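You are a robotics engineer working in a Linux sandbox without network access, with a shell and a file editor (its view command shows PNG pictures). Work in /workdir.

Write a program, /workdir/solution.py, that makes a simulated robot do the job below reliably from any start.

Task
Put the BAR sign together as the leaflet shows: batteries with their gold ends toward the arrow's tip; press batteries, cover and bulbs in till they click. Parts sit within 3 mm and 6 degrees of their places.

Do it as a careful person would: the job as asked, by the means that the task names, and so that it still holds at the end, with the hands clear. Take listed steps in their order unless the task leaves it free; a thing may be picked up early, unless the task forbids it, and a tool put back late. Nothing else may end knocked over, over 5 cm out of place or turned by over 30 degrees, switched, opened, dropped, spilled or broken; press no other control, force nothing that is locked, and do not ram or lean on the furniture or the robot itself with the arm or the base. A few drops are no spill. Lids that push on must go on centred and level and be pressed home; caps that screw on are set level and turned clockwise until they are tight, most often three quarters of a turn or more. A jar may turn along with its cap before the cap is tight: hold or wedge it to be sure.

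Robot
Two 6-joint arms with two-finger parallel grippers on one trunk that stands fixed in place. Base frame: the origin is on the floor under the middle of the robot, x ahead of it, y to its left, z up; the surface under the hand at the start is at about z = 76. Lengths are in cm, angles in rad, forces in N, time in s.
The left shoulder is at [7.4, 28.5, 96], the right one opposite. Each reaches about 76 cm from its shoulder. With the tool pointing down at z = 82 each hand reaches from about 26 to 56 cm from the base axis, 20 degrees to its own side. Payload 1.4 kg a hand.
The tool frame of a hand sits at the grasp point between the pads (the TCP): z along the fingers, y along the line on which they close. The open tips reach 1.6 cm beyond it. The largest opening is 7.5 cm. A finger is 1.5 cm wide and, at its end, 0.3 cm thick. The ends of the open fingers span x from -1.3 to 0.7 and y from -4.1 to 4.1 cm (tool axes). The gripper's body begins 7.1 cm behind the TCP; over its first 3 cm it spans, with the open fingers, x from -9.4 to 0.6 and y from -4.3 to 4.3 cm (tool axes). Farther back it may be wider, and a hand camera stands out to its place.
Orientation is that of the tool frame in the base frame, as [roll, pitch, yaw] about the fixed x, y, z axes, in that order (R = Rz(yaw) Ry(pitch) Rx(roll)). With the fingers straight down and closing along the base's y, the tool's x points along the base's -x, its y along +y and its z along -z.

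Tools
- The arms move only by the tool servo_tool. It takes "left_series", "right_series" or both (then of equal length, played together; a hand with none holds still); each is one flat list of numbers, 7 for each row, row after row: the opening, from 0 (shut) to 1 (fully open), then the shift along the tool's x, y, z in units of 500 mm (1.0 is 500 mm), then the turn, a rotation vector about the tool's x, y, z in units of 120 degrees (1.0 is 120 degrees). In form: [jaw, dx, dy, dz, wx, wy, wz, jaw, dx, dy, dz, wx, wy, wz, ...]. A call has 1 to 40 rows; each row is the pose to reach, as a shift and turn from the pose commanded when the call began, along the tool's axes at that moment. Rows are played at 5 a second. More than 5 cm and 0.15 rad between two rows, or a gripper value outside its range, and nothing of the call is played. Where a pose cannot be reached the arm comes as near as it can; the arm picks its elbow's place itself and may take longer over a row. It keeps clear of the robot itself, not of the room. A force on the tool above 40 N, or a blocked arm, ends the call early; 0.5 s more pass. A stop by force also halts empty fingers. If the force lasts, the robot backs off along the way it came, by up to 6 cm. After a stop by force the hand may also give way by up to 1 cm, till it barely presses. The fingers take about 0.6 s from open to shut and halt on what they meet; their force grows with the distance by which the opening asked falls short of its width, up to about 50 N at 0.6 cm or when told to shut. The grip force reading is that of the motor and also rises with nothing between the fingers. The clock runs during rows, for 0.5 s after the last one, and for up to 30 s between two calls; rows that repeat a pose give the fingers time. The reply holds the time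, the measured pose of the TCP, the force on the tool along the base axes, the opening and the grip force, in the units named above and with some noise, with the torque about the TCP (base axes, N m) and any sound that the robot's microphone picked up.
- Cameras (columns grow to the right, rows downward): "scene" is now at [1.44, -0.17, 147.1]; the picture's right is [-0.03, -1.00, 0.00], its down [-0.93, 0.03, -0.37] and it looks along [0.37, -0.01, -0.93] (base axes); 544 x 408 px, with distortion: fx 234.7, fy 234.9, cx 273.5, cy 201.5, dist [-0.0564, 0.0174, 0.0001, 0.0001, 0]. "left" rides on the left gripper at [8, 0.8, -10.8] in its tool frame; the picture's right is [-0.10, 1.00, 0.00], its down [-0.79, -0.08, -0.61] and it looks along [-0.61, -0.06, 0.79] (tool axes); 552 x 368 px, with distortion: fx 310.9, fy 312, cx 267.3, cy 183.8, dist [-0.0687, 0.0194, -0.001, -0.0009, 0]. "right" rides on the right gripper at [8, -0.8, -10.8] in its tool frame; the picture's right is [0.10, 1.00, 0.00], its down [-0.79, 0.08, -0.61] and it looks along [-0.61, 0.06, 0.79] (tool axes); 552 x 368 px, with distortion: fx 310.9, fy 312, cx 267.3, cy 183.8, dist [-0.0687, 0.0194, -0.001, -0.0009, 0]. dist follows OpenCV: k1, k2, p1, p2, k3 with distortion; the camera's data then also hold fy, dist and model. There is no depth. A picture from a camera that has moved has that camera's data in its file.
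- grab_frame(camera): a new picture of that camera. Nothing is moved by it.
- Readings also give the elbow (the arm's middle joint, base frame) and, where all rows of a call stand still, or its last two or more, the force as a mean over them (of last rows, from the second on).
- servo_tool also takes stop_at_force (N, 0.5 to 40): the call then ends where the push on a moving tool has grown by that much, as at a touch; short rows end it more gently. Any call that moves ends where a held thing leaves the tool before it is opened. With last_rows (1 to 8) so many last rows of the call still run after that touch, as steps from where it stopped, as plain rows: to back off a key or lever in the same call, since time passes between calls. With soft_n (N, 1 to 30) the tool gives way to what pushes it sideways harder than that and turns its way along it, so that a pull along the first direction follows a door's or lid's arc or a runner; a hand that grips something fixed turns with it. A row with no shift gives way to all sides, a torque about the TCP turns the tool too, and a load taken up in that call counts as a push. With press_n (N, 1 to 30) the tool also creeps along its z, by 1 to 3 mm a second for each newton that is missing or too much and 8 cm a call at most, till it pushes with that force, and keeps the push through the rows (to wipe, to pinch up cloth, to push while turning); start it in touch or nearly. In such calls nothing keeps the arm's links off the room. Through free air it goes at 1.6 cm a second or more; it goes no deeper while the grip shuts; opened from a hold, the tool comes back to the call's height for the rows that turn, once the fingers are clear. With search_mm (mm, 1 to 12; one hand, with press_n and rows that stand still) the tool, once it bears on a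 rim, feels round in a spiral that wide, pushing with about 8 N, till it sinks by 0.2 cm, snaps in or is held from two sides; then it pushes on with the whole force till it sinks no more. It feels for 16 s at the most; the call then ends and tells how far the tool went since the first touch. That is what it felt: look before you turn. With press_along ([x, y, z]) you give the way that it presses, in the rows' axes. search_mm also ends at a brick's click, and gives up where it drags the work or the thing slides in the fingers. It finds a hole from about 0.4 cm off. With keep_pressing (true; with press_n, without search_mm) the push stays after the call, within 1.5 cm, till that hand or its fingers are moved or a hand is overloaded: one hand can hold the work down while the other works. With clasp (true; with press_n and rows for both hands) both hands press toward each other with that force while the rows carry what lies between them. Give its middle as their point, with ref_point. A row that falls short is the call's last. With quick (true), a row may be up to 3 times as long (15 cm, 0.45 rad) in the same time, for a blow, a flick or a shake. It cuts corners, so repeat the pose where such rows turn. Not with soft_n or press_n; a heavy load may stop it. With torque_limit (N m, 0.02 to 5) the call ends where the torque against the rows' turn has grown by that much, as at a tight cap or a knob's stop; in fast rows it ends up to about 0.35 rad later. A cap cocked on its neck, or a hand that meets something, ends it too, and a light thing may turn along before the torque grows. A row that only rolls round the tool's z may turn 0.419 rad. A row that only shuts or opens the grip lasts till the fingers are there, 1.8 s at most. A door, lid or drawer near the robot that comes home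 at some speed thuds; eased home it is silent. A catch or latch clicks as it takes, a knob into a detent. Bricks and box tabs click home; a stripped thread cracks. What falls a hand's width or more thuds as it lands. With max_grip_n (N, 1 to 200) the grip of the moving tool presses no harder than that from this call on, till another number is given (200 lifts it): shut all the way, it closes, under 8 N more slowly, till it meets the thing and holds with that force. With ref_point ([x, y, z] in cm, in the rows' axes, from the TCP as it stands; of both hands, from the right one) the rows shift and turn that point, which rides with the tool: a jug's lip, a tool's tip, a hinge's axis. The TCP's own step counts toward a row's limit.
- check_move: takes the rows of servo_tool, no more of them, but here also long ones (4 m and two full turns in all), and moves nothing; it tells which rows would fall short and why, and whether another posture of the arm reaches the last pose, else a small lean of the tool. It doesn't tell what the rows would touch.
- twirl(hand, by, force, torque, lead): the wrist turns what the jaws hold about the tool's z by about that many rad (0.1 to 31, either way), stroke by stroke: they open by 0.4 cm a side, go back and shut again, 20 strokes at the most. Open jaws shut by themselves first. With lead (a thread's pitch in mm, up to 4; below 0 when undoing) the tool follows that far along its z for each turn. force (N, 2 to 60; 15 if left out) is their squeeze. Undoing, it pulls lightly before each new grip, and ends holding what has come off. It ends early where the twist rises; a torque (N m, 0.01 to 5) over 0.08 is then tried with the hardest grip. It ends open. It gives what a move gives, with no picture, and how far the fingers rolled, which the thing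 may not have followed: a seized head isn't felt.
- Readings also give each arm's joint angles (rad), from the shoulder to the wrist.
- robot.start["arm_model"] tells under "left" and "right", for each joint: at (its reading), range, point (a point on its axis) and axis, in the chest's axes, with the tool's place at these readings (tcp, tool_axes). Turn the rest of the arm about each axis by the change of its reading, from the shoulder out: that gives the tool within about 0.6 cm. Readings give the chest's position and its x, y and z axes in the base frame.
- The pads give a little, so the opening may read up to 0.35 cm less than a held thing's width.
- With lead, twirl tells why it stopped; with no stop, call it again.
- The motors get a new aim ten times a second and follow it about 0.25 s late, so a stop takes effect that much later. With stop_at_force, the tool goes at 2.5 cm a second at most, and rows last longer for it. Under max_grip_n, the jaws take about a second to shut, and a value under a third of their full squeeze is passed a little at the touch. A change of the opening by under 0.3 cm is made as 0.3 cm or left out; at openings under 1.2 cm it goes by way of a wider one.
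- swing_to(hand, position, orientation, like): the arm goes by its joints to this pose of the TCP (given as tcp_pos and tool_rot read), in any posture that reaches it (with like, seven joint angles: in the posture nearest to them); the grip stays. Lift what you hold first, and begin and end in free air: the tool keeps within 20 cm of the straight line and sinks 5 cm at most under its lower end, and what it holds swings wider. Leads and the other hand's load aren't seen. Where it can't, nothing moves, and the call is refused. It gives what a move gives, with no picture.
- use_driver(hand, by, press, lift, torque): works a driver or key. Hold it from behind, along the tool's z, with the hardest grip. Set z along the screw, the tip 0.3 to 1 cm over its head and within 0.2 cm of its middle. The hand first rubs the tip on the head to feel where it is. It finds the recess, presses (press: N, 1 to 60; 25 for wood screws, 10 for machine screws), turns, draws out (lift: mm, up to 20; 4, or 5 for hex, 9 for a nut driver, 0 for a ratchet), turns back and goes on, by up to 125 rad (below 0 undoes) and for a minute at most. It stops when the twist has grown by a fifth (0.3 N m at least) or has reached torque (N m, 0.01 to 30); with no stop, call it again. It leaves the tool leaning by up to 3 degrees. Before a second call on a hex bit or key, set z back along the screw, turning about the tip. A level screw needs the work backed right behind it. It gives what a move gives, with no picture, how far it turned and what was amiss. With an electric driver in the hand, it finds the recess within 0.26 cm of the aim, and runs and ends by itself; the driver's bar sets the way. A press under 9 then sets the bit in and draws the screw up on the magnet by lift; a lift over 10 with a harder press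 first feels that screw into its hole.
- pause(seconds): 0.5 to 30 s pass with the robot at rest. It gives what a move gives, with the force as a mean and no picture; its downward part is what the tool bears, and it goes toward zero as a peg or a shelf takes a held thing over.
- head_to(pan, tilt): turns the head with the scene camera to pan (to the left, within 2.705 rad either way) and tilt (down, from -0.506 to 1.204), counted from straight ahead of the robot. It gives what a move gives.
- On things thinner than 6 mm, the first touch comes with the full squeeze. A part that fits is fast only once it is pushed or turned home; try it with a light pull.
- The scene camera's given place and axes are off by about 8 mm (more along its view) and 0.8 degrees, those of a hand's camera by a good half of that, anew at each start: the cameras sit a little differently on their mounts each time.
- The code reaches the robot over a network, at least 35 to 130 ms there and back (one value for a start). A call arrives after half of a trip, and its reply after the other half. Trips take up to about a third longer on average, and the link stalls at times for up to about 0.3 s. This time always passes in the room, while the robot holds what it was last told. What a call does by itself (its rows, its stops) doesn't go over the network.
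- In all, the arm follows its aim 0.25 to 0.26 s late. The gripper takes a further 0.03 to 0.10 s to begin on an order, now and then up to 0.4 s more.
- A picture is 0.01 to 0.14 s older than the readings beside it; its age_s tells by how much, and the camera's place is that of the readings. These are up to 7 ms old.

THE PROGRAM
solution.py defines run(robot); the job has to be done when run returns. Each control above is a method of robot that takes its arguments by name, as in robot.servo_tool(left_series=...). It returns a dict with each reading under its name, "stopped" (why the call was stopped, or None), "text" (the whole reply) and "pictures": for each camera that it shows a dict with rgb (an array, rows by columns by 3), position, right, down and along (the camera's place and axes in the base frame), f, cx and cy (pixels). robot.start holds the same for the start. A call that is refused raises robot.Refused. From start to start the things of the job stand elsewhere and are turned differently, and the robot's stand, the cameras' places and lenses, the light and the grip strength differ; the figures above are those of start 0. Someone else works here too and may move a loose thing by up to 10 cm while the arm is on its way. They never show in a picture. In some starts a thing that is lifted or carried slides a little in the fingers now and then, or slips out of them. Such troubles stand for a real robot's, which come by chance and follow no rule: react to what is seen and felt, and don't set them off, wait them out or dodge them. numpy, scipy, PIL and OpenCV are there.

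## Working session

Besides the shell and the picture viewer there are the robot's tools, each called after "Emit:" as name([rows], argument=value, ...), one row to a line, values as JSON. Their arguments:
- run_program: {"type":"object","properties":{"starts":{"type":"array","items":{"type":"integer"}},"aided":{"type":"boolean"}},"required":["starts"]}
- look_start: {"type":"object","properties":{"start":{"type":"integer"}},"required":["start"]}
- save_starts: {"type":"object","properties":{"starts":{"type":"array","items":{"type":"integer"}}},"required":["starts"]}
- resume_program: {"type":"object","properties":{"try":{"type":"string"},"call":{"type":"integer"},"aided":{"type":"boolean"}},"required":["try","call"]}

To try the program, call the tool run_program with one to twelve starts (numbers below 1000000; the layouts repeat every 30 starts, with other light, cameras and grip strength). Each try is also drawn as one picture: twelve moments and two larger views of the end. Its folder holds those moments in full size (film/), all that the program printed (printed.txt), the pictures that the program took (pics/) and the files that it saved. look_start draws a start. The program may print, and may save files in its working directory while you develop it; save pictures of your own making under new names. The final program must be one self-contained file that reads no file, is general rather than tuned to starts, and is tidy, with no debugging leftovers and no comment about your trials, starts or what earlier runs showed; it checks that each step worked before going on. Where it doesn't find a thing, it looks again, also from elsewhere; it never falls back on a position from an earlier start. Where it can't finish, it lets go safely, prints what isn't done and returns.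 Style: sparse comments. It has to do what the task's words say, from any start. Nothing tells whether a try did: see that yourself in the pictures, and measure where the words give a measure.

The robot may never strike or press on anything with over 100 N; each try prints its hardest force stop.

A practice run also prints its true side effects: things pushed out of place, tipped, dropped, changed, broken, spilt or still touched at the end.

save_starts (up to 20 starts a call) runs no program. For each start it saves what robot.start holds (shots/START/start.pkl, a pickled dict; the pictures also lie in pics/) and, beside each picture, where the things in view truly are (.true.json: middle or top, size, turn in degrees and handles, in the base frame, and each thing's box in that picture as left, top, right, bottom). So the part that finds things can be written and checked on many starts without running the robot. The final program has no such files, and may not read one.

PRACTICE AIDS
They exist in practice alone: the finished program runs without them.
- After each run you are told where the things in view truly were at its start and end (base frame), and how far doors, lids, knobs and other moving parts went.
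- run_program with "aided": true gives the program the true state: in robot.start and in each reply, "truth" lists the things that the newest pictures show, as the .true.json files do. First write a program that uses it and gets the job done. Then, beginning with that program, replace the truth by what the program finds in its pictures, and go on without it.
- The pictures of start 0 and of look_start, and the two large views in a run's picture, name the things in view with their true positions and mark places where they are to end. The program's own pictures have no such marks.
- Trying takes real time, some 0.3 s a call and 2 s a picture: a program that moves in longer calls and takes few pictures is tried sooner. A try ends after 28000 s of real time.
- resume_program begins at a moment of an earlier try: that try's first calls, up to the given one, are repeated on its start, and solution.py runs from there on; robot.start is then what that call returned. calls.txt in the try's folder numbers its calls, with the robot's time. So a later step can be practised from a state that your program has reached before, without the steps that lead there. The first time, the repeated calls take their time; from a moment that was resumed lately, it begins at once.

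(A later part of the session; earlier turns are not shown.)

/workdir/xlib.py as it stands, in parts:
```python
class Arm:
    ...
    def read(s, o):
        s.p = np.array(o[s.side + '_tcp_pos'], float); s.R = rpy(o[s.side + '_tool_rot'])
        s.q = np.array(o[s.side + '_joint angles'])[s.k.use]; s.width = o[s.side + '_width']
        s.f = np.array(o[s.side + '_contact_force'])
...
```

```bash
cd /workdir && ls && cat build.sh && wc -l src/*.py && diff -rq src src_bak_055
```

```text
b1.pkl
b2.pkl
ba.pkl
ba.py
bl.py
build.sh
bulbs.pkl
cal.py
calls.py
cam.py
col.py
dev.py
e1.py
e2.py
e3.py
e4.py
e60.py
ed.py
fba.py
kin.py
lag.pkl
lib.py
log.sh
o1
o1.txt
o2
o2.txt
obs.py
p1.py
pba.py
pics
q1.py
q2.py
q3.py
q4.py
q5.py
q6.py
q7.py
q8.py
q9.py
r25.txt
replay.py
runs
shots
solution.py
solution_049.py
src
src_bak_030
src_bak_034
src_bak_039
src_bak_041
src_bak_047
src_bak_055
start0
sumry.py
t1.py
t10.py
t11.py
t12.py
t13.py
t14.py
t15.py
t16.py
t17.py
t18.py
t19.py
t2.py
t20.py
t21.py
t22.py
t23.py
t24.py
t25.py
t26.py
t27.py
t28.py
t29.py
t3.py
t30.py
t31.py
t32.py
t33.py
t34.py
t35.py
t36.py
t37.py
t38.py
t39.py
t4.py
t40.py
t41.py
t42.py
t43.py
t44.py
t45.py
t46.py
t47.py
t48.py
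t49.py
t5.py
t50.py
t51.py
t52.py
t6.py
t60.py
t61.py
t62.py
t63.py
t64.py
t65.py
t66.py
t67.py
t68.py
t69.py
t7.py
t70.py
t71.py
t72.py
t8.py
t9.py
tools.py
truths.py
tv.py
v
v.py
view.py
x.py
x2.py
xlib.py
xr.py
#!/bin/sh
cd /workdir; cat src/*.py > lib.py; cat lib.py "$@" > solution.py
  125 src/a_geometry.py
  324 src/b_pictures.py
   50 src/c_hand.py
  379 src/d_kit.py
  265 src/e_arm.py
  207 src/f_room.py
  172 src/g_plan.py
  455 src/h_job.py
 1977 total
```

```bash
cd /workdir && cat src/a_geometry.py src/e_arm.py
```

```text
"""Assembles the BAR sign: batteries, cover, letter tiles, white bulbs, yellow bulbs.

Lengths are in cm. Poses are 4x4 matrices; a small motion is a rotation vector followed by a shift.
"""
import itertools

import cv2
import numpy as np
from scipy.spatial.transform import Rotation

X, Y, Z = np.eye(3)
DOWN = np.diag([-1.0, 1.0, -1.0])
DEG = np.pi / 180


class Trouble(Exception):
    """A step did not work."""


# A picture that leaves nothing to fit upsets the arithmetic; that is met like any other failed step.
SETBACKS = (Trouble, ValueError, cv2.error)


# ---------------------------------------------------------------- geometry

def rot(w):
    return cv2.Rodrigues(np.asarray(w, float))[0]


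def rotvec(R):
    return Rotation.from_matrix(R).as_rotvec()


def pose(p=(0, 0, 0), R=np.eye(3)):
    T = np.eye(4)
    T[:3, :3], T[:3, 3] = R, p
    return T


def level(p, yaw=0.0):
    return pose(p, rot(Z * yaw))


def motion(d):
    return pose(d[3:], rot(d[:3]))


def between(A, B):
    D = inv(A) @ B
    return np.r_[rotvec(D[:3, :3]), D[:3, 3]]


def inv(T):
    return np.linalg.inv(T)


def apply(T, P):
    return np.asarray(P, float) @ T[:3, :3].T + T[:3, 3]


def shifted(T, d):
    return pose(d) @ T


def norm(v):
    return np.linalg.norm(v, axis=-1)


def unit(v):
    return v / np.maximum(norm(v), 1e-9)[..., None]


def heading(v):
    return np.arctan2(v[1], v[0])


def slant(T):
    return np.arccos(np.clip(T[2, 2], -1, 1))


def flat(T, height):
    return level((T[0, 3], T[1, 3], height), heading(T[:3, 0]))


def corners(half):
    return np.array(list(itertools.product((-1, 1), repeat=3))) * half


def block(low, high):
    """A box, as (pose, half sizes)."""
    return pose(np.add(low, high) / 2), np.subtract(high, low) / 2


def carried(T, boxes):
    return [(T @ B, half) for B, half in boxes]


def clearance(P, boxes, most=6.0):
    """Signed distance from each point to the nearest box, capped at most."""
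    Q = P.reshape(-1, 3)
    best = np.full(len(Q), most)
    for B, half in boxes:
        near = np.arange(len(Q))
        for k, extent in list(enumerate(np.abs(B[:3, :3]) @ half + most))[::-1]:
            near = near[np.abs(Q[near, k] - B[k, 3]) < extent]
        d = np.abs((Q[near] - B[:3, 3]) @ B[:3, :3]) - half
        best[near] = np.minimum(best[near], norm(np.maximum(d, 0)) + np.minimum(d.max(-1), 0))
    return best.reshape(P.shape[:-1])


def hidden(eye, P, boxes, own=False):
    """Which points lie behind a box, or a ball (a box of one size). A model's own boxes hide nothing close to them."""
    out = np.zeros(len(P), bool)
    for B, half in boxes:
        e, Q = (eye - B[:3, 3]) @ B[:3, :3], (P - B[:3, 3]) @ B[:3, :3]
        ray = Q - e + 1e-9
        if np.isscalar(half):
            out |= (norm(np.cross(e, unit(ray))) < half + 0.1) & (norm(ray) > norm(e)) & (ray @ e < 0)
            continue
        a, b = (-half - 0.1 - e) / ray, (half + 0.1 - e) / ray
        enter, leave, gap = np.minimum(a, b).max(1), np.maximum(a, b).min(1), (np.abs(Q) - half).max(1)
        out |= (enter < leave) & (enter < 1) & (leave > 0) & (gap > 0.12 if own else np.abs(gap) > 0.1)
    return out


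# ---------------------------------------------------------------- arms

JOINTS = [0, 1, 3, 4, 5, 6]
# Learnt for each arm: six joint offsets, the sag of three joints, the base's shift, the first joint's play.
ERROR_SPREAD = np.array([0.04] * 6 + [0.012] * 3 + [1.5] * 3 + [0.002])
PLAY = np.array([0.0022, 0.0005, 0.0005, 0.0005, 0.001, 0.0005])
TRAIL = np.array([0.0024, 0.006, 0.004, 0.004, 0.0034, 0.0032])
STIFFNESS = np.array([6000, 7500, 6500, 1100, 1000, 1000])


class Arm:
    def __init__(self, robot, side):
        self.robot, self.side = robot, side
        start, model = robot.start, robot.start['arm_model'][side]
        chest = pose(start['chest position'], rot(rotvec(np.array(start['chest axes']).T)))
        self.zero, self.limits = np.array(model['at'])[JOINTS], np.array(model['range'])[JOINTS]
        self.points = apply(chest, np.array(model['point'])[JOINTS])
        self.axes = unit(np.array(model['axis'])[JOINTS] @ chest[:3, :3].T)
        self.tool_at_zero = chest @ pose(model['tcp'], rot(rotvec(np.array(model['tool_axes']).T)))
        self.base = self.points[0]
        upper, fore = unit(np.diff(self.points[1:4], axis=0))
        self.limits[2, 0] = self.zero[2] - np.arccos(upper @ fore)
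        self.outward = np.sign(self.base[1])
        self.forget()
        self.way = np.zeros(6)
        self.heard, self.load = '', np.zeros((0, 3))
        self.note(start)
        self.command, self.aim, self.astray = self.read, self.q, False
        self.opening, self.measured = self.width, False
        self.mount = inv(self.read) @ Picture(start['pictures'][side]).place

    def forget(self):
        self.errors, self.sightings = np.zeros(len(ERROR_SPREAD)), []

    def note(self, reply):
        turn = Rotation.from_euler('xyz', reply[self.side + '_tool_rot']).as_matrix()
        self.read = pose(reply[self.side + '_tcp_pos'], turn)
        self.q = self.inverse(self.read[None], np.array(reply[self.side + '_joint angles'])[JOINTS], False)[0][0]
        self.width = reply[self.side + '_width']
        self.force = np.array(reply[self.side + '_contact_force'])

    @property
    def clicked(self):
        return 'snap' in self.heard

    def chain(self, q):
        """Tool poses, joint points and joint axes for rows of joint angles."""
        T, points, axes = np.tile(np.eye(4), (len(q), 1, 1)), [], []
        for point, axis, angle in zip(self.points, self.axes, (q - self.zero).T):
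            points.append(T[:, :3, :3] @ point + T[:, :3, 3])
            axes.append(T[:, :3, :3] @ axis)
            link = np.tile(np.eye(4), (len(q), 1, 1))
            link[:, :3, :3] = Rotation.from_rotvec(np.outer(angle, axis)).as_matrix()
            link[:, :3, 3] = point - link[:, :3, :3] @ point
            T = T @ link
        return T @ self.tool_at_zero, np.stack(points, 1), np.stack(axes, 1)

    def true_chain(self, q, errors):
        T, points, axes = self.chain(q)
        true = q + errors[:6]
        levers = np.cross(axes[:, 1:4], T[:, None, :3, 3] - points[:, 1:4])[..., 2]
        true[:, 1:4] += errors[6:9] * levers / 40
        T, points, axes = self.chain(true)
        return pose(errors[9:12]) @ T, points + errors[9:12], axes

    def inverse(self, goals, q=None, true=True):
        """Joint angles for tool poses, and how far each set stays inside the joints' ranges."""
        if q is None:
            q = np.tile([0, 0.7, 1.3, 0.8, np.pi / 2, 0], (len(goals), 1))
            for joint, now, wanted in ((0, lambda T: T[:, :3, 3] - self.base, goals[:, :3, 3] - self.base),
                                       (5, lambda T: T[:, :3, 1], goals[:, :3, 1])):
                T, _, axes = self.chain(q)
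                turn = np.arctan2(wanted[:, 1], wanted[:, 0]) - np.arctan2(now(T)[:, 1], now(T)[:, 0])
                q[:, joint] += turn * np.sign(axes[:, joint, 2])
        q = np.broadcast_to(q, (len(goals), 6)).copy()
        busy, miss = np.arange(len(goals)), np.ones(len(goals))
        for _ in range(25):
            T, points, axes = self.true_chain(q[busy], self.errors) if true else self.chain(q[busy])
            turn = rotvec(goals[busy, :3, :3] @ T[:, :3, :3].transpose(0, 2, 1))
            e = np.c_[(goals[busy, :3, 3] - T[:, :3, 3]) / 30, turn]
            Jt = np.concatenate([np.cross(axes, T[:, None, :3, 3] - points) / 30, axes], 2)
            step = np.linalg.solve(Jt @ Jt.transpose(0, 2, 1) + 1e-5 * np.eye(6), Jt @ e[..., None])[..., 0]
            q[busy] += step / np.maximum(1, np.abs(step).max(1) / 0.4)[:, None]
            miss[busy] = np.abs(e).max(1)
            busy = busy[miss[busy] > 5e-5]
            if not len(busy):
                break
        q[:, [0, 5]] = (q[:, [0, 5]] + np.pi) % (2 * np.pi) - np.pi
        margin = np.minimum(q - self.limits[:, 0], self.limits[:, 1] - q)
        margin[:, 2] *= np.abs(margin[:, 2])  # a nearly straight elbow leaves little reach to spare
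        return q, np.where(miss < 1e-3, margin.min(1), -1)

    def first_reached(self, goals, margin=0.25):
        reached = self.inverse(np.array(goals))[1] > margin
        return goals[reached.argmax()] if reached.any() else None

    def predicted(self, q, way, errors):
        play = PLAY + np.eye(6)[0] * errors[12]
        return self.true_chain(np.atleast_2d(q - play * way), errors)[0]

    @property
    def tool(self):
        """Where the tool truly is, as far as is known."""
        return self.predicted(self.q, self.way, self.errors)[0]

    def learn(self, tool, info):
        """Refits the arm's errors with one more sighting of the tool's true pose."""
        floor = np.diag(np.square([0.0015] * 3 + [0.05] * 3))
        weight = np.linalg.cholesky(np.linalg.inv(np.linalg.inv(info + 1e-3 * np.eye(6)) + floor)).T
        self.sightings.append((self.q, self.way, tool, weight))
        q, way, seen, weights = (np.array(column) for column in zip(*self.sightings))

        def miss(errors):
            D = inv(seen) @ self.predicted(q, way, errors)
            return (weights @ np.c_[rotvec(D[:, :3, :3]), D[:, :3, 3]][..., None])[..., 0]

        prior = np.diag(1 / ERROR_SPREAD ** 2)
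        for _ in range(3):
            r = miss(self.errors)
            J = np.array([(miss(self.errors + e) - r).ravel() for e in np.eye(len(prior)) * 1e-5]).T / 1e-5
            weighted = J.T * np.repeat(1 / (1 + (r ** 2).sum(1) / 40), 6)
            self.errors = self.errors - np.linalg.solve(weighted @ J + prior, weighted @ r.ravel() + prior @ self.errors)

    def play(self, poses, opening=None):
        """Sends commanded poses to the robot and tells whether all of them were played."""
        self.opening = float(np.clip(self.opening if opening is None else opening, 0, FULL))
        for i in range(0, len(poses), 40):
            moves = [between(self.command, T) for T in poses[i:i + 40]]
            rows = [np.r_[self.opening / FULL, d[3:] / 50, d[:3] / (120 * DEG)] for d in moves]
            try:
                reply = self.robot.servo_tool(**{self.side + '_series': np.ravel(rows).tolist()})
            except self.robot.Refused as refusal:
                self.astray = True
                raise Trouble(f'a move was refused ({refusal})')
            self.note(reply)
            self.heard += reply.get('heard') or ''
            self.command = poses[i:i + 40][-1]
            if reply['stopped'] or 'out of reach' in reply['text']:
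                self.command, self.aim, self.astray = self.read, self.q, True
                return False
        return True

    def rows(self, aims, pace=1.0):
        rows = []
        for a, b in zip(aims, aims[1:]):
            T = self.chain(np.linspace(a, b, 9))[0]
            d = np.array([between(A, B) for A, B in zip(T, T[1:])])
            n = int(max(norm(d[:, 3:]).max() / 3.2, norm(d[:, :3]).max() / 0.11) * 8 / pace) + 1
            rows += list(self.chain(np.linspace(a, b, n + 1)[1:])[0])
        return rows

    def push(self, force, origin=None):
        """The joints are springs: aims them so far beyond origin, or where they stand, that the tool pushes with this force."""
        self.regain()
        T, points, axes = self.true_chain(self.q[None], self.errors)
        aim = (self.q if origin is None else origin) + np.cross(axes[0], T[0, :3, 3] - points[0]) @ force / STIFFNESS
        rows = self.rows([self.aim, aim], 0.4)
        if self.play(rows + rows[-1:] * 2):
            self.aim = aim

    def follow(self, path, opening=None):
        """Moves through joint angles, leading each joint by as much as friction makes it trail."""
        play = PLAY + np.eye(6)[0] * self.errors[12]
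        last, way, aims = self.q - play * self.way, self.way, [self.aim]
        for q in path:
            way = np.where(np.abs(q - last) > 4e-4, np.sign(q - last), way)
            aims.append(q + (play + TRAIL) * way)
            last = q
        rows = self.rows(aims)
        self.way = way
        if not self.play(rows + rows[-1:], opening):
            raise Trouble(f'the {self.side} arm was stopped')
        self.aim = aims[-1]

    def straight(self, *goals, step=2.5, opening=None):
        """Moves the tool along straight lines, and waits where the way turns back so as not to cut the corner."""
        self.regain()
        tools, before = [], np.zeros(3)
        for start, goal in zip((self.tool,) + goals, goals):
            d, shift = between(start, goal), goal[:3, 3] - start[:3, 3]
            n = int(max(norm(d[3:]) / step, norm(d[:3]) / 0.09)) + 1
            tools += [start] * 3 * int(shift @ before < 0) + [start @ motion(d * (i + 1) / n) for i in range(n)]
            before = shift
        path, margin = self.inverse(np.array(tools), self.q)
        if margin.min() < 0:
            raise Trouble('a pose is out of reach')
        self.follow(path, opening)

    def rise(self, height):
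        """Goes straight up, or at full stretch as nearly so as it can."""
        inward = unit((self.base - self.tool[:3, 3]) * (1, 1, 0))
        goals = [shifted(self.tool, height * Z + back * inward) for back in (0, 0.15, 0.3, 0.6, 1, 2)]
        self.straight(goals[(self.inverse(np.array(goals))[1] > 0.01).argmax()])

    def gaps(self, tools, boxes, width):
        """How clear of the boxes the hand and the points of its load stay at each pose."""
        balls = np.vstack([hand_points(width), np.c_[self.load, np.zeros(len(self.load))]])
        P = balls[:, :3] @ tools[:, :3, :3].transpose(0, 2, 1) + tools[:, None, :3, 3]
        return (clearance(P, boxes) - balls[:, 3]).min(1)

    def travel(self, goal, boxes, opening=FULL):
        """Goes to a pose in free air, arching over whatever is in the way."""
        self.regain()
        end, margin = self.inverse(goal[None])
        if margin[0] < 0:
            raise Trouble('a pose is out of reach')
        tools = self.true_chain(np.linspace(self.q, end[0], 9), self.errors)[0]
        length = norm(np.diff(tools[:, :3, 3], axis=0)).sum() + 15 * norm(between(tools[0], goal)[:3])
        share = np.linspace(0, 1, int(length / 3) + 3)
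        plain = self.q + np.outer(share, end[0] - self.q)
        tools = self.true_chain(plain, self.errors)[0]
        inward = unit((self.base - tools[:, :3, 3]) * (1, 1, 0))
        ramp = np.minimum(share, 1 - share) * length
        opening = self.opening if len(self.load) else opening
        best = None
        for up, back in ((0, 0), (2, 0), (3, 3), (5, 1), (6, 6), (9, 3), (10, 10), (14, 8), (16, 16)):
            arch = tools.copy()
            arch[:, :3, 3] += (up * Z + back * inward) * np.tanh(1.2 * ramp / (up + 1))[:, None]
            path, margin = self.inverse(arch, plain)
            gaps = self.gaps(arch, boxes, max(self.width, opening))
            needed = np.minimum(1.8, np.minimum(gaps[0] + 0.2 * share * length, gaps[-1] + 0.2 * (1 - share) * length))
            short = (needed - gaps).max()
            if margin[1:].min() >= 0 and (best is None or short < best[0]):
                best = short, path
                if short < 0.05:
                    break
        if best is None or best[0] > 1.2:
            raise Trouble('no clear way')
        self.follow(best[1][1:], opening)

    def grip(self, opening):
        self.regain()
        self.play([self.command] * 4, opening)

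    def regain(self):
        """After a stop the commanded pose is unknown; an absolute move in free air settles it again."""
        if self.astray:
            angles = Rotation.from_matrix(self.read[:3, :3]).as_euler('xyz')
            goal, q = self.read, self.q
            try:
                self.note(self.robot.swing_to(hand=self.side, position=goal[:3, 3].tolist(), orientation=angles.tolist(),
                                              like=np.insert(q, 2, 0).tolist()))
            except self.robot.Refused:
                return
            self.command, self.aim, self.astray = goal, q, False

    def picture(self, mask=True):
        reply = self.robot.grab_frame(camera=self.side)
        self.heard += reply.get('heard') or ''
        pic = Picture(reply['pictures'][self.side])
        pic.place = self.tool @ self.mount
        for piece in hand_outlines(self.width) if mask else []:
            pic.cover(apply(inv(self.mount), piece))
        return pic

    def measure_mount(self):
        """Finds how the camera sits on the hand from the outlines of its open fingers."""
        pic = self.picture(mask=False)
        fit = Fit(pic, self.tool, lambda eye: finger_edges(self.width), [0.004] * 3 + [0.4] * 3,
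                  [24, 18, 12, 8, 5, 3, 2], pivot=pic.place)
        if fit.share > 0.7:
            self.mount, self.measured = inv(fit.pose) @ pic.place, True
            self.forget()
```

```bash
cd /workdir && cat src/h_job.py
```

```text
# ---------------------------------------------------------------- the job

class Job(Planner):
    """While a part is held, grip is its pose in the tool's frame."""
    arm = part = grip = anchors = width = place = None

    def prepare(self):
        for arm in self.arms:
            arm.measure_mount()
        pic = self.find_board()
        self.find_sign(pic)
        self.survey(pic)
        for arm in self.arms:
            if not (self.calibrate(arm) or self.calibrate(arm)):
                raise Trouble(f'the {arm.side} hand does not see the sign')

    # -------- finding parts

    def sightings(self, part, pic):
        homes = self.board.pose @ part.homes
        homes = homes[self.vacant(part, pic, homes)]
        for _, T in search(pic, part, homes, (0, 0, 0, 0.3, 0.3, 0), 8):
            yield homes[norm(homes[:, :3, 3] - T[:3, 3]).argmin()]
        yield from (T for _, T in self.hunt(part, pic))

    def survey(self, pic):
        for part in self.parts[::-1]:
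            if part.pose is None:
                part.pose = next(self.sightings(part, pic), None)

    def view(self, place, back, side=1):
        """A picture of a place from the nearer hand. Far out, the hand rolls so that its camera still looks from above."""
        for arm in sorted(self.arms, key=lambda arm: norm(arm.base - place)):
            way, roll = heading(place - arm.base), side * arm.outward * 1.3
            turns = [hand_turn(way, tilt * DEG, roll * (tilt > 25)) for tilt in range(10, 56, 5)]
            goal = arm.first_reached([pose(place, turn) @ pose(-back * Z) for turn in turns])
            if goal is not None:
                self.use(arm)
                arm.travel(goal, self.boxes())
                return arm.picture()
        return None

    def adopt(self, part, fit):
        part.sure = bool(fit)
        if fit:
            part.pose = part.tidy(fit.pose)
            part.lost, part.mirages = part.fallen, ()
        return part.sure

    def spot(self, part, pic, within):
        return self.adopt(part, self.fit_part(part, pic, part.pose, within))

    def inspect(self, part):
        pictures = ((self.view(part.pose[:3, 3], back, side), within) for back, side, within in ((10, 1, 3.5), (15, -1, 8)))
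        fits = (self.fit_part(part, pic, part.pose, within) for pic, within in pictures if pic)
        return self.adopt(part, best_fit(filter(None, fits), 0.66, 14, 0.85))

    def locate(self, part):
        """Makes sure of a part's pose; looks for it all over the table if it is not where it was."""
        if part.sure or part.pose is not None and self.inspect(part):
            return
        part.pose = None
        places = list(self.sightings(part, self.scene()))[:4]
        for part.pose in places:
            if self.inspect(part):
                return
        part.pose, part.lost, part.mirages = None, True, (*part.mirages[-2:], places)
        raise Trouble(f'the {part.name} is not in sight')

    def review(self):
        """Looks over the table and the sign for things that are no longer where they were."""
        pic = self.scene()
        self.find_sign(pic)
        covered = any(part.fitted and part.name == 'cover' for part in self.parts)
        for part in self.parts:
            part.sure = False
            if part.pose is None or covered and part.name == 'battery':
                continue
            if climb(pic, part, part.pose, np.array([0, 0, 0.05, 0.5, 0.5, 0.1]) * (0.3 if part.fitted else 1))[0] < 0.55:
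                part.pose = part.seat = None
        self.survey(pic)

    # -------- taking and holding

    def hover(self, part, arm, tool, opening):
        """Sees the part from above a tool pose, and moves that pose along with it."""
        self.use(arm)
        arm.travel(shifted(tool, HOVER), self.boxes(), opening)
        before = part.pose
        if not self.spot(part, arm.picture(), 1.5):
            self.shunned += (tool,)
            raise Trouble(f'the {part.name} is not where it was')
        now = min((part.pose @ twin for twin in part.twins), key=lambda T: norm(between(before, T)))
        return (now @ inv(before) if isinstance(part, Slab) else pose(now[:3, 3] - before[:3, 3])) @ tool

    def approach(self, part, arm, hold, tool):
        """Hovers over the part until the hand is in line with it; changes the hold if the planned one turns out poor."""
        for _ in range(4):
            aimed, moved = tool, self.hover(part, arm, tool, min(hold[1] + part.room, FULL))
            swerves = [norm(between(moved, part.pose @ twin @ hold[0])[:3]) for twin in part.twins]
            (cost,), (tool,) = self.grasps(arm, part, [hold], self.boxes(part), swerves)
            if cost > 12:
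                ways = [way for way in self.pickups(part) if way[1] is arm]
                if not ways:
                    return None, None
                _, _, hold, tool = min(ways, key=lambda way: way[0] + 3 * norm(between(moved, way[3]) * (6, 6, 6, 1, 1, 1)))
            if norm(between(aimed, tool) * (6, 6, 6, 1, 1, 1)) < 1:
                break
        return hold, tool

    def descend(self, arm, tool, up=Z):
        """Goes down to a tool pose. A leaning hand that rubs on something eases back a little."""
        self.shunned += (tool,)
        arm.straight(*(shifted(tool, height * up) for height in (2.8, 0.5, 0.25, 0)), step=0.8)
        high = arm.tool[2, 3] - tool[2, 3]
        if high > 0.15:
            arm.straight(shifted(tool, -min(high, 0.4) * Z - 0.5 * (high > 0.45) * tool[:3, 2] * (1, 1, 0)))
        if arm.tool[2, 3] > tool[2, 3] + 0.45:
            raise Trouble('a finger met something')

    def take(self, part, arm, hold, tool):
        """Picks the part up; False if, seen from close by, it offers no grip."""
        hold, tool = self.approach(part, arm, hold, tool)
        if hold is None:
            return False
        self.descend(arm, tool, self.way_in(part, arm, tool))
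        seen = inv(arm.tool) @ part.pose
        arm.grip(0)
        if not 0.7 * hold[1] < arm.width < hold[1] + 0.8:
            raise Trouble(f'the {part.name} was missed')
        self.arm, self.part, self.width, part.sure, arm.heard = arm, part, arm.width, False, ''
        self.grip = part.pinched(seen)
        self.anchors = [self.grip]
        arm.load = apply(self.grip, part.hull)
        arm.rise(3.5)
        self.fit_held(arm.picture(), pose(self.grip[:3, 3], seen[:3, :3]))
        self.anchors, self.shunned = [self.grip], self.shunned[:-1]
        return True

    def holding(self):
        return self.part is not None and self.arm.width > 0.6 * self.width

    def fit_held(self, pic, *others, low=False):
        """Measures how the part sits in the fingers. The anchors, grips trusted before, fill in what the picture can't tell."""
        arm, part, tool = self.arm, self.part, self.arm.tool
        if not self.holding():
            raise Trouble(f'the {part.name} slipped out')
        screens = self.screens(part) + carried(self.sign.pose, self.sign.frames)
        blind = low and isinstance(part, Bulb)  # the socket's outlines would be taken for the stem's

        def fits(grips, play):
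            for grip, reaches in itertools.product(grips, ([4, 3, 2, 2], [10, 7, 4, 3, 2, 2])):
                fit = Fit(pic, tool @ grip, part.globe if blind else part.edges, play, reaches, screens, tool @ pose(grip[:3, 3]))
                fit.grip = part.unspun(inv(tool) @ fit.pose, self.grip)
                if blind:
                    fit.grip[:3, :3] = self.grip[:3, :3]
                fit.slip = min(norm(between(anchor, fit.grip) * (2, 2, 2, 1, 1, 1)) for anchor in self.anchors)
                fit.score -= 8 * fit.slip
                if clearance(PADS, carried(fit.grip, part.solid)).min() < 0:
                    yield fit

        known = [*self.anchors, *others, *(self.anchors[0] @ roll for roll in part.rolls if not blind)]
        fit = best_fit(fits(known, part.play * (1 if others else 0.5)), 0.66, 10, 0.8)
        if not fit or fit.slip > 0.4:
            steps = grid([0], np.arange(-3, 4) * 0.15, [0], np.arange(-3, 4) * 0.4, [0], np.arange(-3, 4) * 0.4)
            middle = pose(self.grip[:3, 3])
            poses = tool @ middle @ np.array([motion(d) for d in steps]) @ inv(middle) @ self.grip
            grips = [inv(tool) @ T for _, T in search(pic, part, poses, [0.06] * 3 + [0.2] * 3, 4, 0.5)]
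            fit = best_fit(fits(known + grips, part.play * 1.3), 0.55, 0)
        if fit and fit.count >= 10:
            self.grip, self.width = fit.grip, arm.width
            self.anchors = [fit.grip] * int(fit.slip > (0.4 if low else 0.2)) + self.anchors
        part.pose = tool @ self.grip
        arm.load = apply(self.grip, part.hull)
        return fit

    def carry(self, place):
        self.part.pose = None
        self.arm.travel(place @ inv(self.grip), self.boxes())

    def glide(self, place, *heights, step=2.5):
        self.arm.straight(*(shifted(place, height * Z) @ inv(self.grip) for height in heights), step=step)

    def drop_grip(self):
        self.part.pose, self.arm.load = self.arm.tool @ self.grip, np.zeros((0, 3))
        self.arm = self.part = self.grip = None

    def release(self):
        arm = self.arm
        arm.push(-Z)
        arm.grip(self.width + self.part.room / 2)
        self.drop_grip()
        arm.rise(4)
        arm.grip(FULL)
        return arm.picture()

    def set_down(self, seat=None):
        """Puts the held part where it can best be taken to its seat from, or else aside."""
        arm, part = self.arm, self.part
        if not self.sign.sure:
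            self.find_sign(self.scene())
        part.pose = arm.tool @ self.grip
        for lift, aside in itertools.product((0, 0.35, 0.8), (seat is None, seat is not None)):
            stops = self.stops(part, aside)
            cost, tools = self.set_downs(arm, part, shifted(stops, lift * Z), (inv(self.grip), self.width))
            if len(stops) and cost.min() < NEVER:
                break
        else:
            raise Trouble(f'there is no place for the {part.name}')
        place = tools[(cost if seat is None else cost + self.onward(part, seat, stops)).argmin()] @ self.grip
        righting = not part.ready
        self.carry(shifted(place, 2 * Z))
        if not righting:  # on edge, a slab's shaded face misleads the camera
            self.fit_held(arm.picture())
        self.glide(place, 1.2, -0.35, step=0.25)
        self.spot(part, self.release(), 2.0)

    # -------- making room

    def turn(self, part):
        """Nudges a slab that lies too far out to be gripped as it is turned."""
        arm = min(self.arms, key=lambda arm: norm(arm.base - part.pose[:3, 3]))
        tool, shift = self.nudge(arm, part) if isinstance(part, Slab) and abs(part.pose[2, 2]) > 0.7 else (None, None)
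        if tool is None:
            return False
        tool = self.hover(part, arm, tool, 0)
        self.descend(arm, tool)
        part.sure = False
        arm.straight(shifted(tool, shift), step=0.25)
        arm.straight(shifted(tool, 0.6 * shift))
        arm.rise(4)
        self.shunned = self.shunned[:-1]
        return True

    def free(self, part, *freeing):
        """Makes a part easier to grip by setting aside what is in the way, or by turning it."""
        blockers = [other for other in self.blockers(part) if other not in freeing]
        if not blockers and self.turn(part):
            return
        apart = {other: norm(other.pose[:3, 3] - part.pose[:3, 3])
                 for other in self.loose if other.pose is not None and other not in (part, *freeing)}
        for other in blockers or [other for other in sorted(apart, key=apart.get) if apart[other] < 15]:
            self.locate(other)
            ways = self.pickups(other)
            if ways and self.take(other, *ways[0][1:]):
                return self.set_down()
            return self.free(other, part, *freeing)
        raise Trouble(f'the {part.name} cannot be gripped')

    # -------- seating

    def suited(self, seat):
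        """The cost of seating the part as it is held, and the seat turned to suit that grip."""
        (cost,), (tool,) = self.seatings(self.arm, self.part, seat, [(inv(self.grip), self.width)])
        return cost, inv(self.sign.pose) @ tool @ self.grip

    def observe(self, seat, low=True):
        """Looks at the held part and the sign in one picture; returns the part's offset from the seat."""
        pic = self.arm.picture()
        self.fit_held(pic, low=low)
        fit = self.fit_target(self.sign, self.arm, pic)
        if not fit and not low:
            fit = self.fit_target(self.sign, self.arm, pic, rough=True)
            self.sign.sure = bool(fit)
            if not fit:
                raise Trouble('the sign is not where it was')
        if fit:
            self.move_sign(fit.pose)
            self.place = fit.pose @ seat
        return self.part.pose[:3, 3] - self.place[:3, 3]

    def poise(self, seat):
        """Holds the part well above its seat, where its grip is seen best. Returns the seat, turned anew after a slip."""
        for _ in range(3):
            before = self.grip
            self.carry(shifted(self.sign.pose @ seat, HOVER))
            self.observe(seat, low=False)
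            if norm(between(before, self.grip)[:3]) < 4 * DEG:
                return seat
            cost, seat = self.suited(seat)
            if cost > NEVER / 2:
                break
        raise Trouble(f'the {self.part.name} has turned in the fingers')

    def line_up(self, seat, aside):
        """Brings the held part to just over its seat, looking after each move."""
        for _ in range(4):
            rough = norm((self.part.pose - self.place)[:2, 3]) > 0.6
            self.glide(shifted(self.place, aside), self.part.entry + 1.6, self.part.entry + (1.3 if rough else 0.6))
            if norm((self.observe(seat) - aside)[:2]) < 0.27 and not rough:
                break

    def regrip(self, lift):
        """Lets the held part settle where it is, and takes it a little higher up."""
        arm = self.arm
        for _ in range(2):
            arm.push(-Z)
        arm.grip(self.width + 0.5)
        arm.straight(shifted(arm.tool, lift * Z))
        arm.grip(0)

    def press(self):
        """Presses the held part harder and harder, and anew in case the fingertips bore the push; tells whether it clicked."""
        arm = self.arm
        for lift in (0, 0.3, 0.1):
            if lift:
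                self.regrip(lift)
            for force in range(9, 34, 6):
                arm.push(-force * Z)
                if arm.clicked:
                    return True
                if arm.astray or arm.force[2] > 26 + 20 * lift:
                    break
        return False

    def insert(self, seat):
        """Lowers the held part into its seat. The camera judges distance least well, so further tries vary that."""
        arm, part = self.arm, self.part
        for attempt, vary in enumerate(part.blur * np.array([0, 0, -1, 1, 0, -1.7, 1.7, 0])):
            seat = self.poise(seat)
            aside = vary * unit((part.pose - arm.tool @ arm.mount)[:3, 3] * (1, 1, 0))
            self.line_up(seat, aside)
            self.glide(shifted(self.place, aside), part.entry + 0.35, part.entry + 0.05, part.entry - 0.3)
            arm.push(-4 * Z, arm.aim)
            off = self.observe(seat)
            inside = off[2] < part.caught + 0.03 * attempt and norm(off[:2]) < 0.6
            if arm.clicked or inside and (not part.clicks or self.press()):
                return
            arm.push(-Z)
            arm.rise(0.4)
            if arm.clicked:  # a part can slide home as the push comes off; lifting on would take the sign along
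                return
            arm.rise(HOVER[2] - off[2] - 0.4)
            if inside:
                break
        raise Trouble(f'the {part.name} does not go in')

    def seated(self, part, seat, arm, pic):
        """Whether the picture shows the part in its seat; None if it can't tell."""
        sign = self.fit_target(self.sign, arm, pic)
        place = (sign.pose if sign else self.sign.pose) @ seat
        screens = self.screens(part) + carried(self.sign.pose, self.sign.frames)
        fits = (Fit(pic, place, part.edges, part.spread, reaches, screens) for reaches in ([4, 3, 2, 2], [12, 8, 5, 3, 2]))
        fit = best_fit(fits, 0.6, 20, 0.85)
        if not fit:
            return None
        off = between(place, fit.pose)
        return norm(off[3:]) < 0.4 and norm(off[:3]) < 4.5 * DEG

    def advance(self, name, seat):
        """Brings a part one step nearer to its seat; tells whether it is there."""
        place = (self.sign.pose @ seat)[:3, 3]

        def effort(part):
            return NEVER if part.pose is None else norm(part.pose[:3, 3] - place) + 4 * part.pose[0, 3] - 60 * part.sure

        choices = sorted((part for part in self.loose if part.name == name), key=effort)
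        for part in choices[:2]:
            self.locate(part)
            for other in self.loose:
                if not (other.sure or other.pose is None or len(other.homes)) and norm(other.pose[:2, 3] - part.pose[:2, 3]) < 18:
                    self.inspect(other)
            way = self.plan(part, seat)
            if way:
                break
        else:
            self.free(choices[0])
            return False
        _, arm, hold, tool, direct = way
        planned = tuple(self.seatings(arm, part, seat, [hold])[1]) if direct else ()
        if not self.take(part, arm, hold, tool):
            return False
        cost, seat = self.suited(seat)
        self.shunned += planned
        if cost > (NEVER / 2 if direct else part.relay) or not part.ready:
            self.set_down(seat)
            return False
        try:
            self.insert(seat)
        except SETBACKS:
            if not arm.clicked:
                raise
        pic = self.release()
        part.pose = self.sign.pose @ seat
        if part.clicks or self.seated(part, seat, arm, pic):
            part.seat, self.shunned = seat, ()
        return part.fitted

    def empty_hands(self, name=None, seat=None):
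        """Gets the hands up and empty after a step that failed. A part of the given name is kept near its seat."""
        for arm in self.arms:
            arm.regain()
            if arm is self.arm and not self.holding():
                self.part.lost = True
                self.drop_grip()
            if arm is not self.arm and arm.opening == 0:
                arm.grip(arm.width + 1 if arm.width > 0.5 else 0)
            if arm.gaps(arm.tool[None], self.boxes(self.part), arm.width)[0] < 2:
                arm.rise(3)
        if self.part:
            self.set_down(seat if self.part.name == name else None)

    def install(self, name, seat):
        upset = False
        for _ in range(18):
            try:
                if upset:
                    self.empty_hands(name, seat)
                    self.review()
                upset = False
                if self.advance(name, seat):
                    return
            except SETBACKS as trouble:
                print(f'Trying again: {trouble}.')
                upset = True
        raise Trouble(f'the {name} is not in its place')

    def unfilled(self, seats):
        filled = [part.seat for part in self.parts if part.fitted]
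        return [(name, seat) for name, seat in seats if not any(norm((other - seat)[:3, 3]) < 0.7 for other in filled)]

    def assemble(self):
        """Follows the leaflet, and looks the sign over before the cover hides the batteries and again at the end."""
        self.prepare()
        for seats in (SEATS[:2], SEATS):
            for _ in range(3):
                for name, seat in self.unfilled(seats):
                    self.install(name, seat)
                self.review()
                if not self.unfilled(seats):
                    break

    def withdraw(self):
        """Leaves the hands empty and clear; a part that can't be taken anywhere is lowered where it is."""
        for attempt in range(4):
            try:
                if self.holding() and attempt > 1:
                    hull = apply(self.arm.tool, self.arm.load)
                    self.arm.straight(shifted(self.arm.tool, Z * (self.ground(self.part)(hull) - hull[:, 2]).max()))
                    self.release()
                self.empty_hands()
                return self.use(None)
            except SETBACKS as trouble:
                print(f'While withdrawing: {trouble}.')


def run(robot):
    job = Job(robot)
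    try:
        job.assemble()
    except (*SETBACKS, robot.Refused) as trouble:
        print(f'Giving up: {trouble}.')
    job.withdraw()
    missing = [part.name for part in job.loose]
    print('Not done: ' + ', '.join(missing) if missing else 'The sign is assembled.')
```

```bash
cd /workdir && ./build.sh && python3 -c "import ast;ast.parse(open('solution.py').read())" && wc solution.py && awk 'length>130' solution.py; grep -n "truth\|open(\|pickle\|print(" solution.py; grep -n "#" solution.py | head -80; python3 -m pyflakes solution.py 2>&1 | head; cp solution.py solution_055.py
```

```text
 1977 13026 99034 solution.py
1936:                print(f'Trying again: {trouble}.')
1966:                print(f'While withdrawing: {trouble}.')
1974:        print(f'Giving up: {trouble}.')
1977:    print('Not done: ' + ', '.join(missing) if missing else 'The sign is assembled.')
20:# A picture that leaves nothing to fit upsets the arithmetic; that is met like any other failed step.
24:# ---------------------------------------------------------------- geometry
126:# ---------------------------------------------------------------- pictures
128:# Ranges of log(red/green), log(blue/green) and of the brightest channel. Glossy black also mirrors its surroundings.
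144:# Channel weights whose sum rises outward across each kind of edge on the sign.
283:# An edge is (kind, points, tangents, outward directions).
450:# ---------------------------------------------------------------- the hand (tool frame)
500:# ---------------------------------------------------------------- the kit
501:# The sign's frame: x toward the arrow's tip, y toward the letters' tops, z up from the board.
879:# ---------------------------------------------------------------- arms
882:# Learnt for each arm: six joint offsets, the sag of three joints, the base's shift, the first joint's play.
968:        margin[:, 2] *= np.abs(margin[:, 2])  # a nearly straight elbow leaves little reach to spare
1144:# ---------------------------------------------------------------- what is where
1146:# Views for learning an arm's errors: the thing, a place in its frame, and the hand's azimuth, least tilt and roll.
1351:# ---------------------------------------------------------------- choosing grips
1523:# ---------------------------------------------------------------- the job
1539:    # -------- finding parts
1605:    # -------- taking and holding
1671:        blind = low and isinstance(part, Bulb)  # the socket's outlines would be taken for the stem's
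1735:        if not righting:  # on edge, a slab's shaded face misleads the camera
1740:    # -------- making room
1772:    # -------- seating
1853:            if arm.clicked:  # a part can slide home as the push comes off; lifting on would take the sign along
python3.13: No module named pyflakes
```

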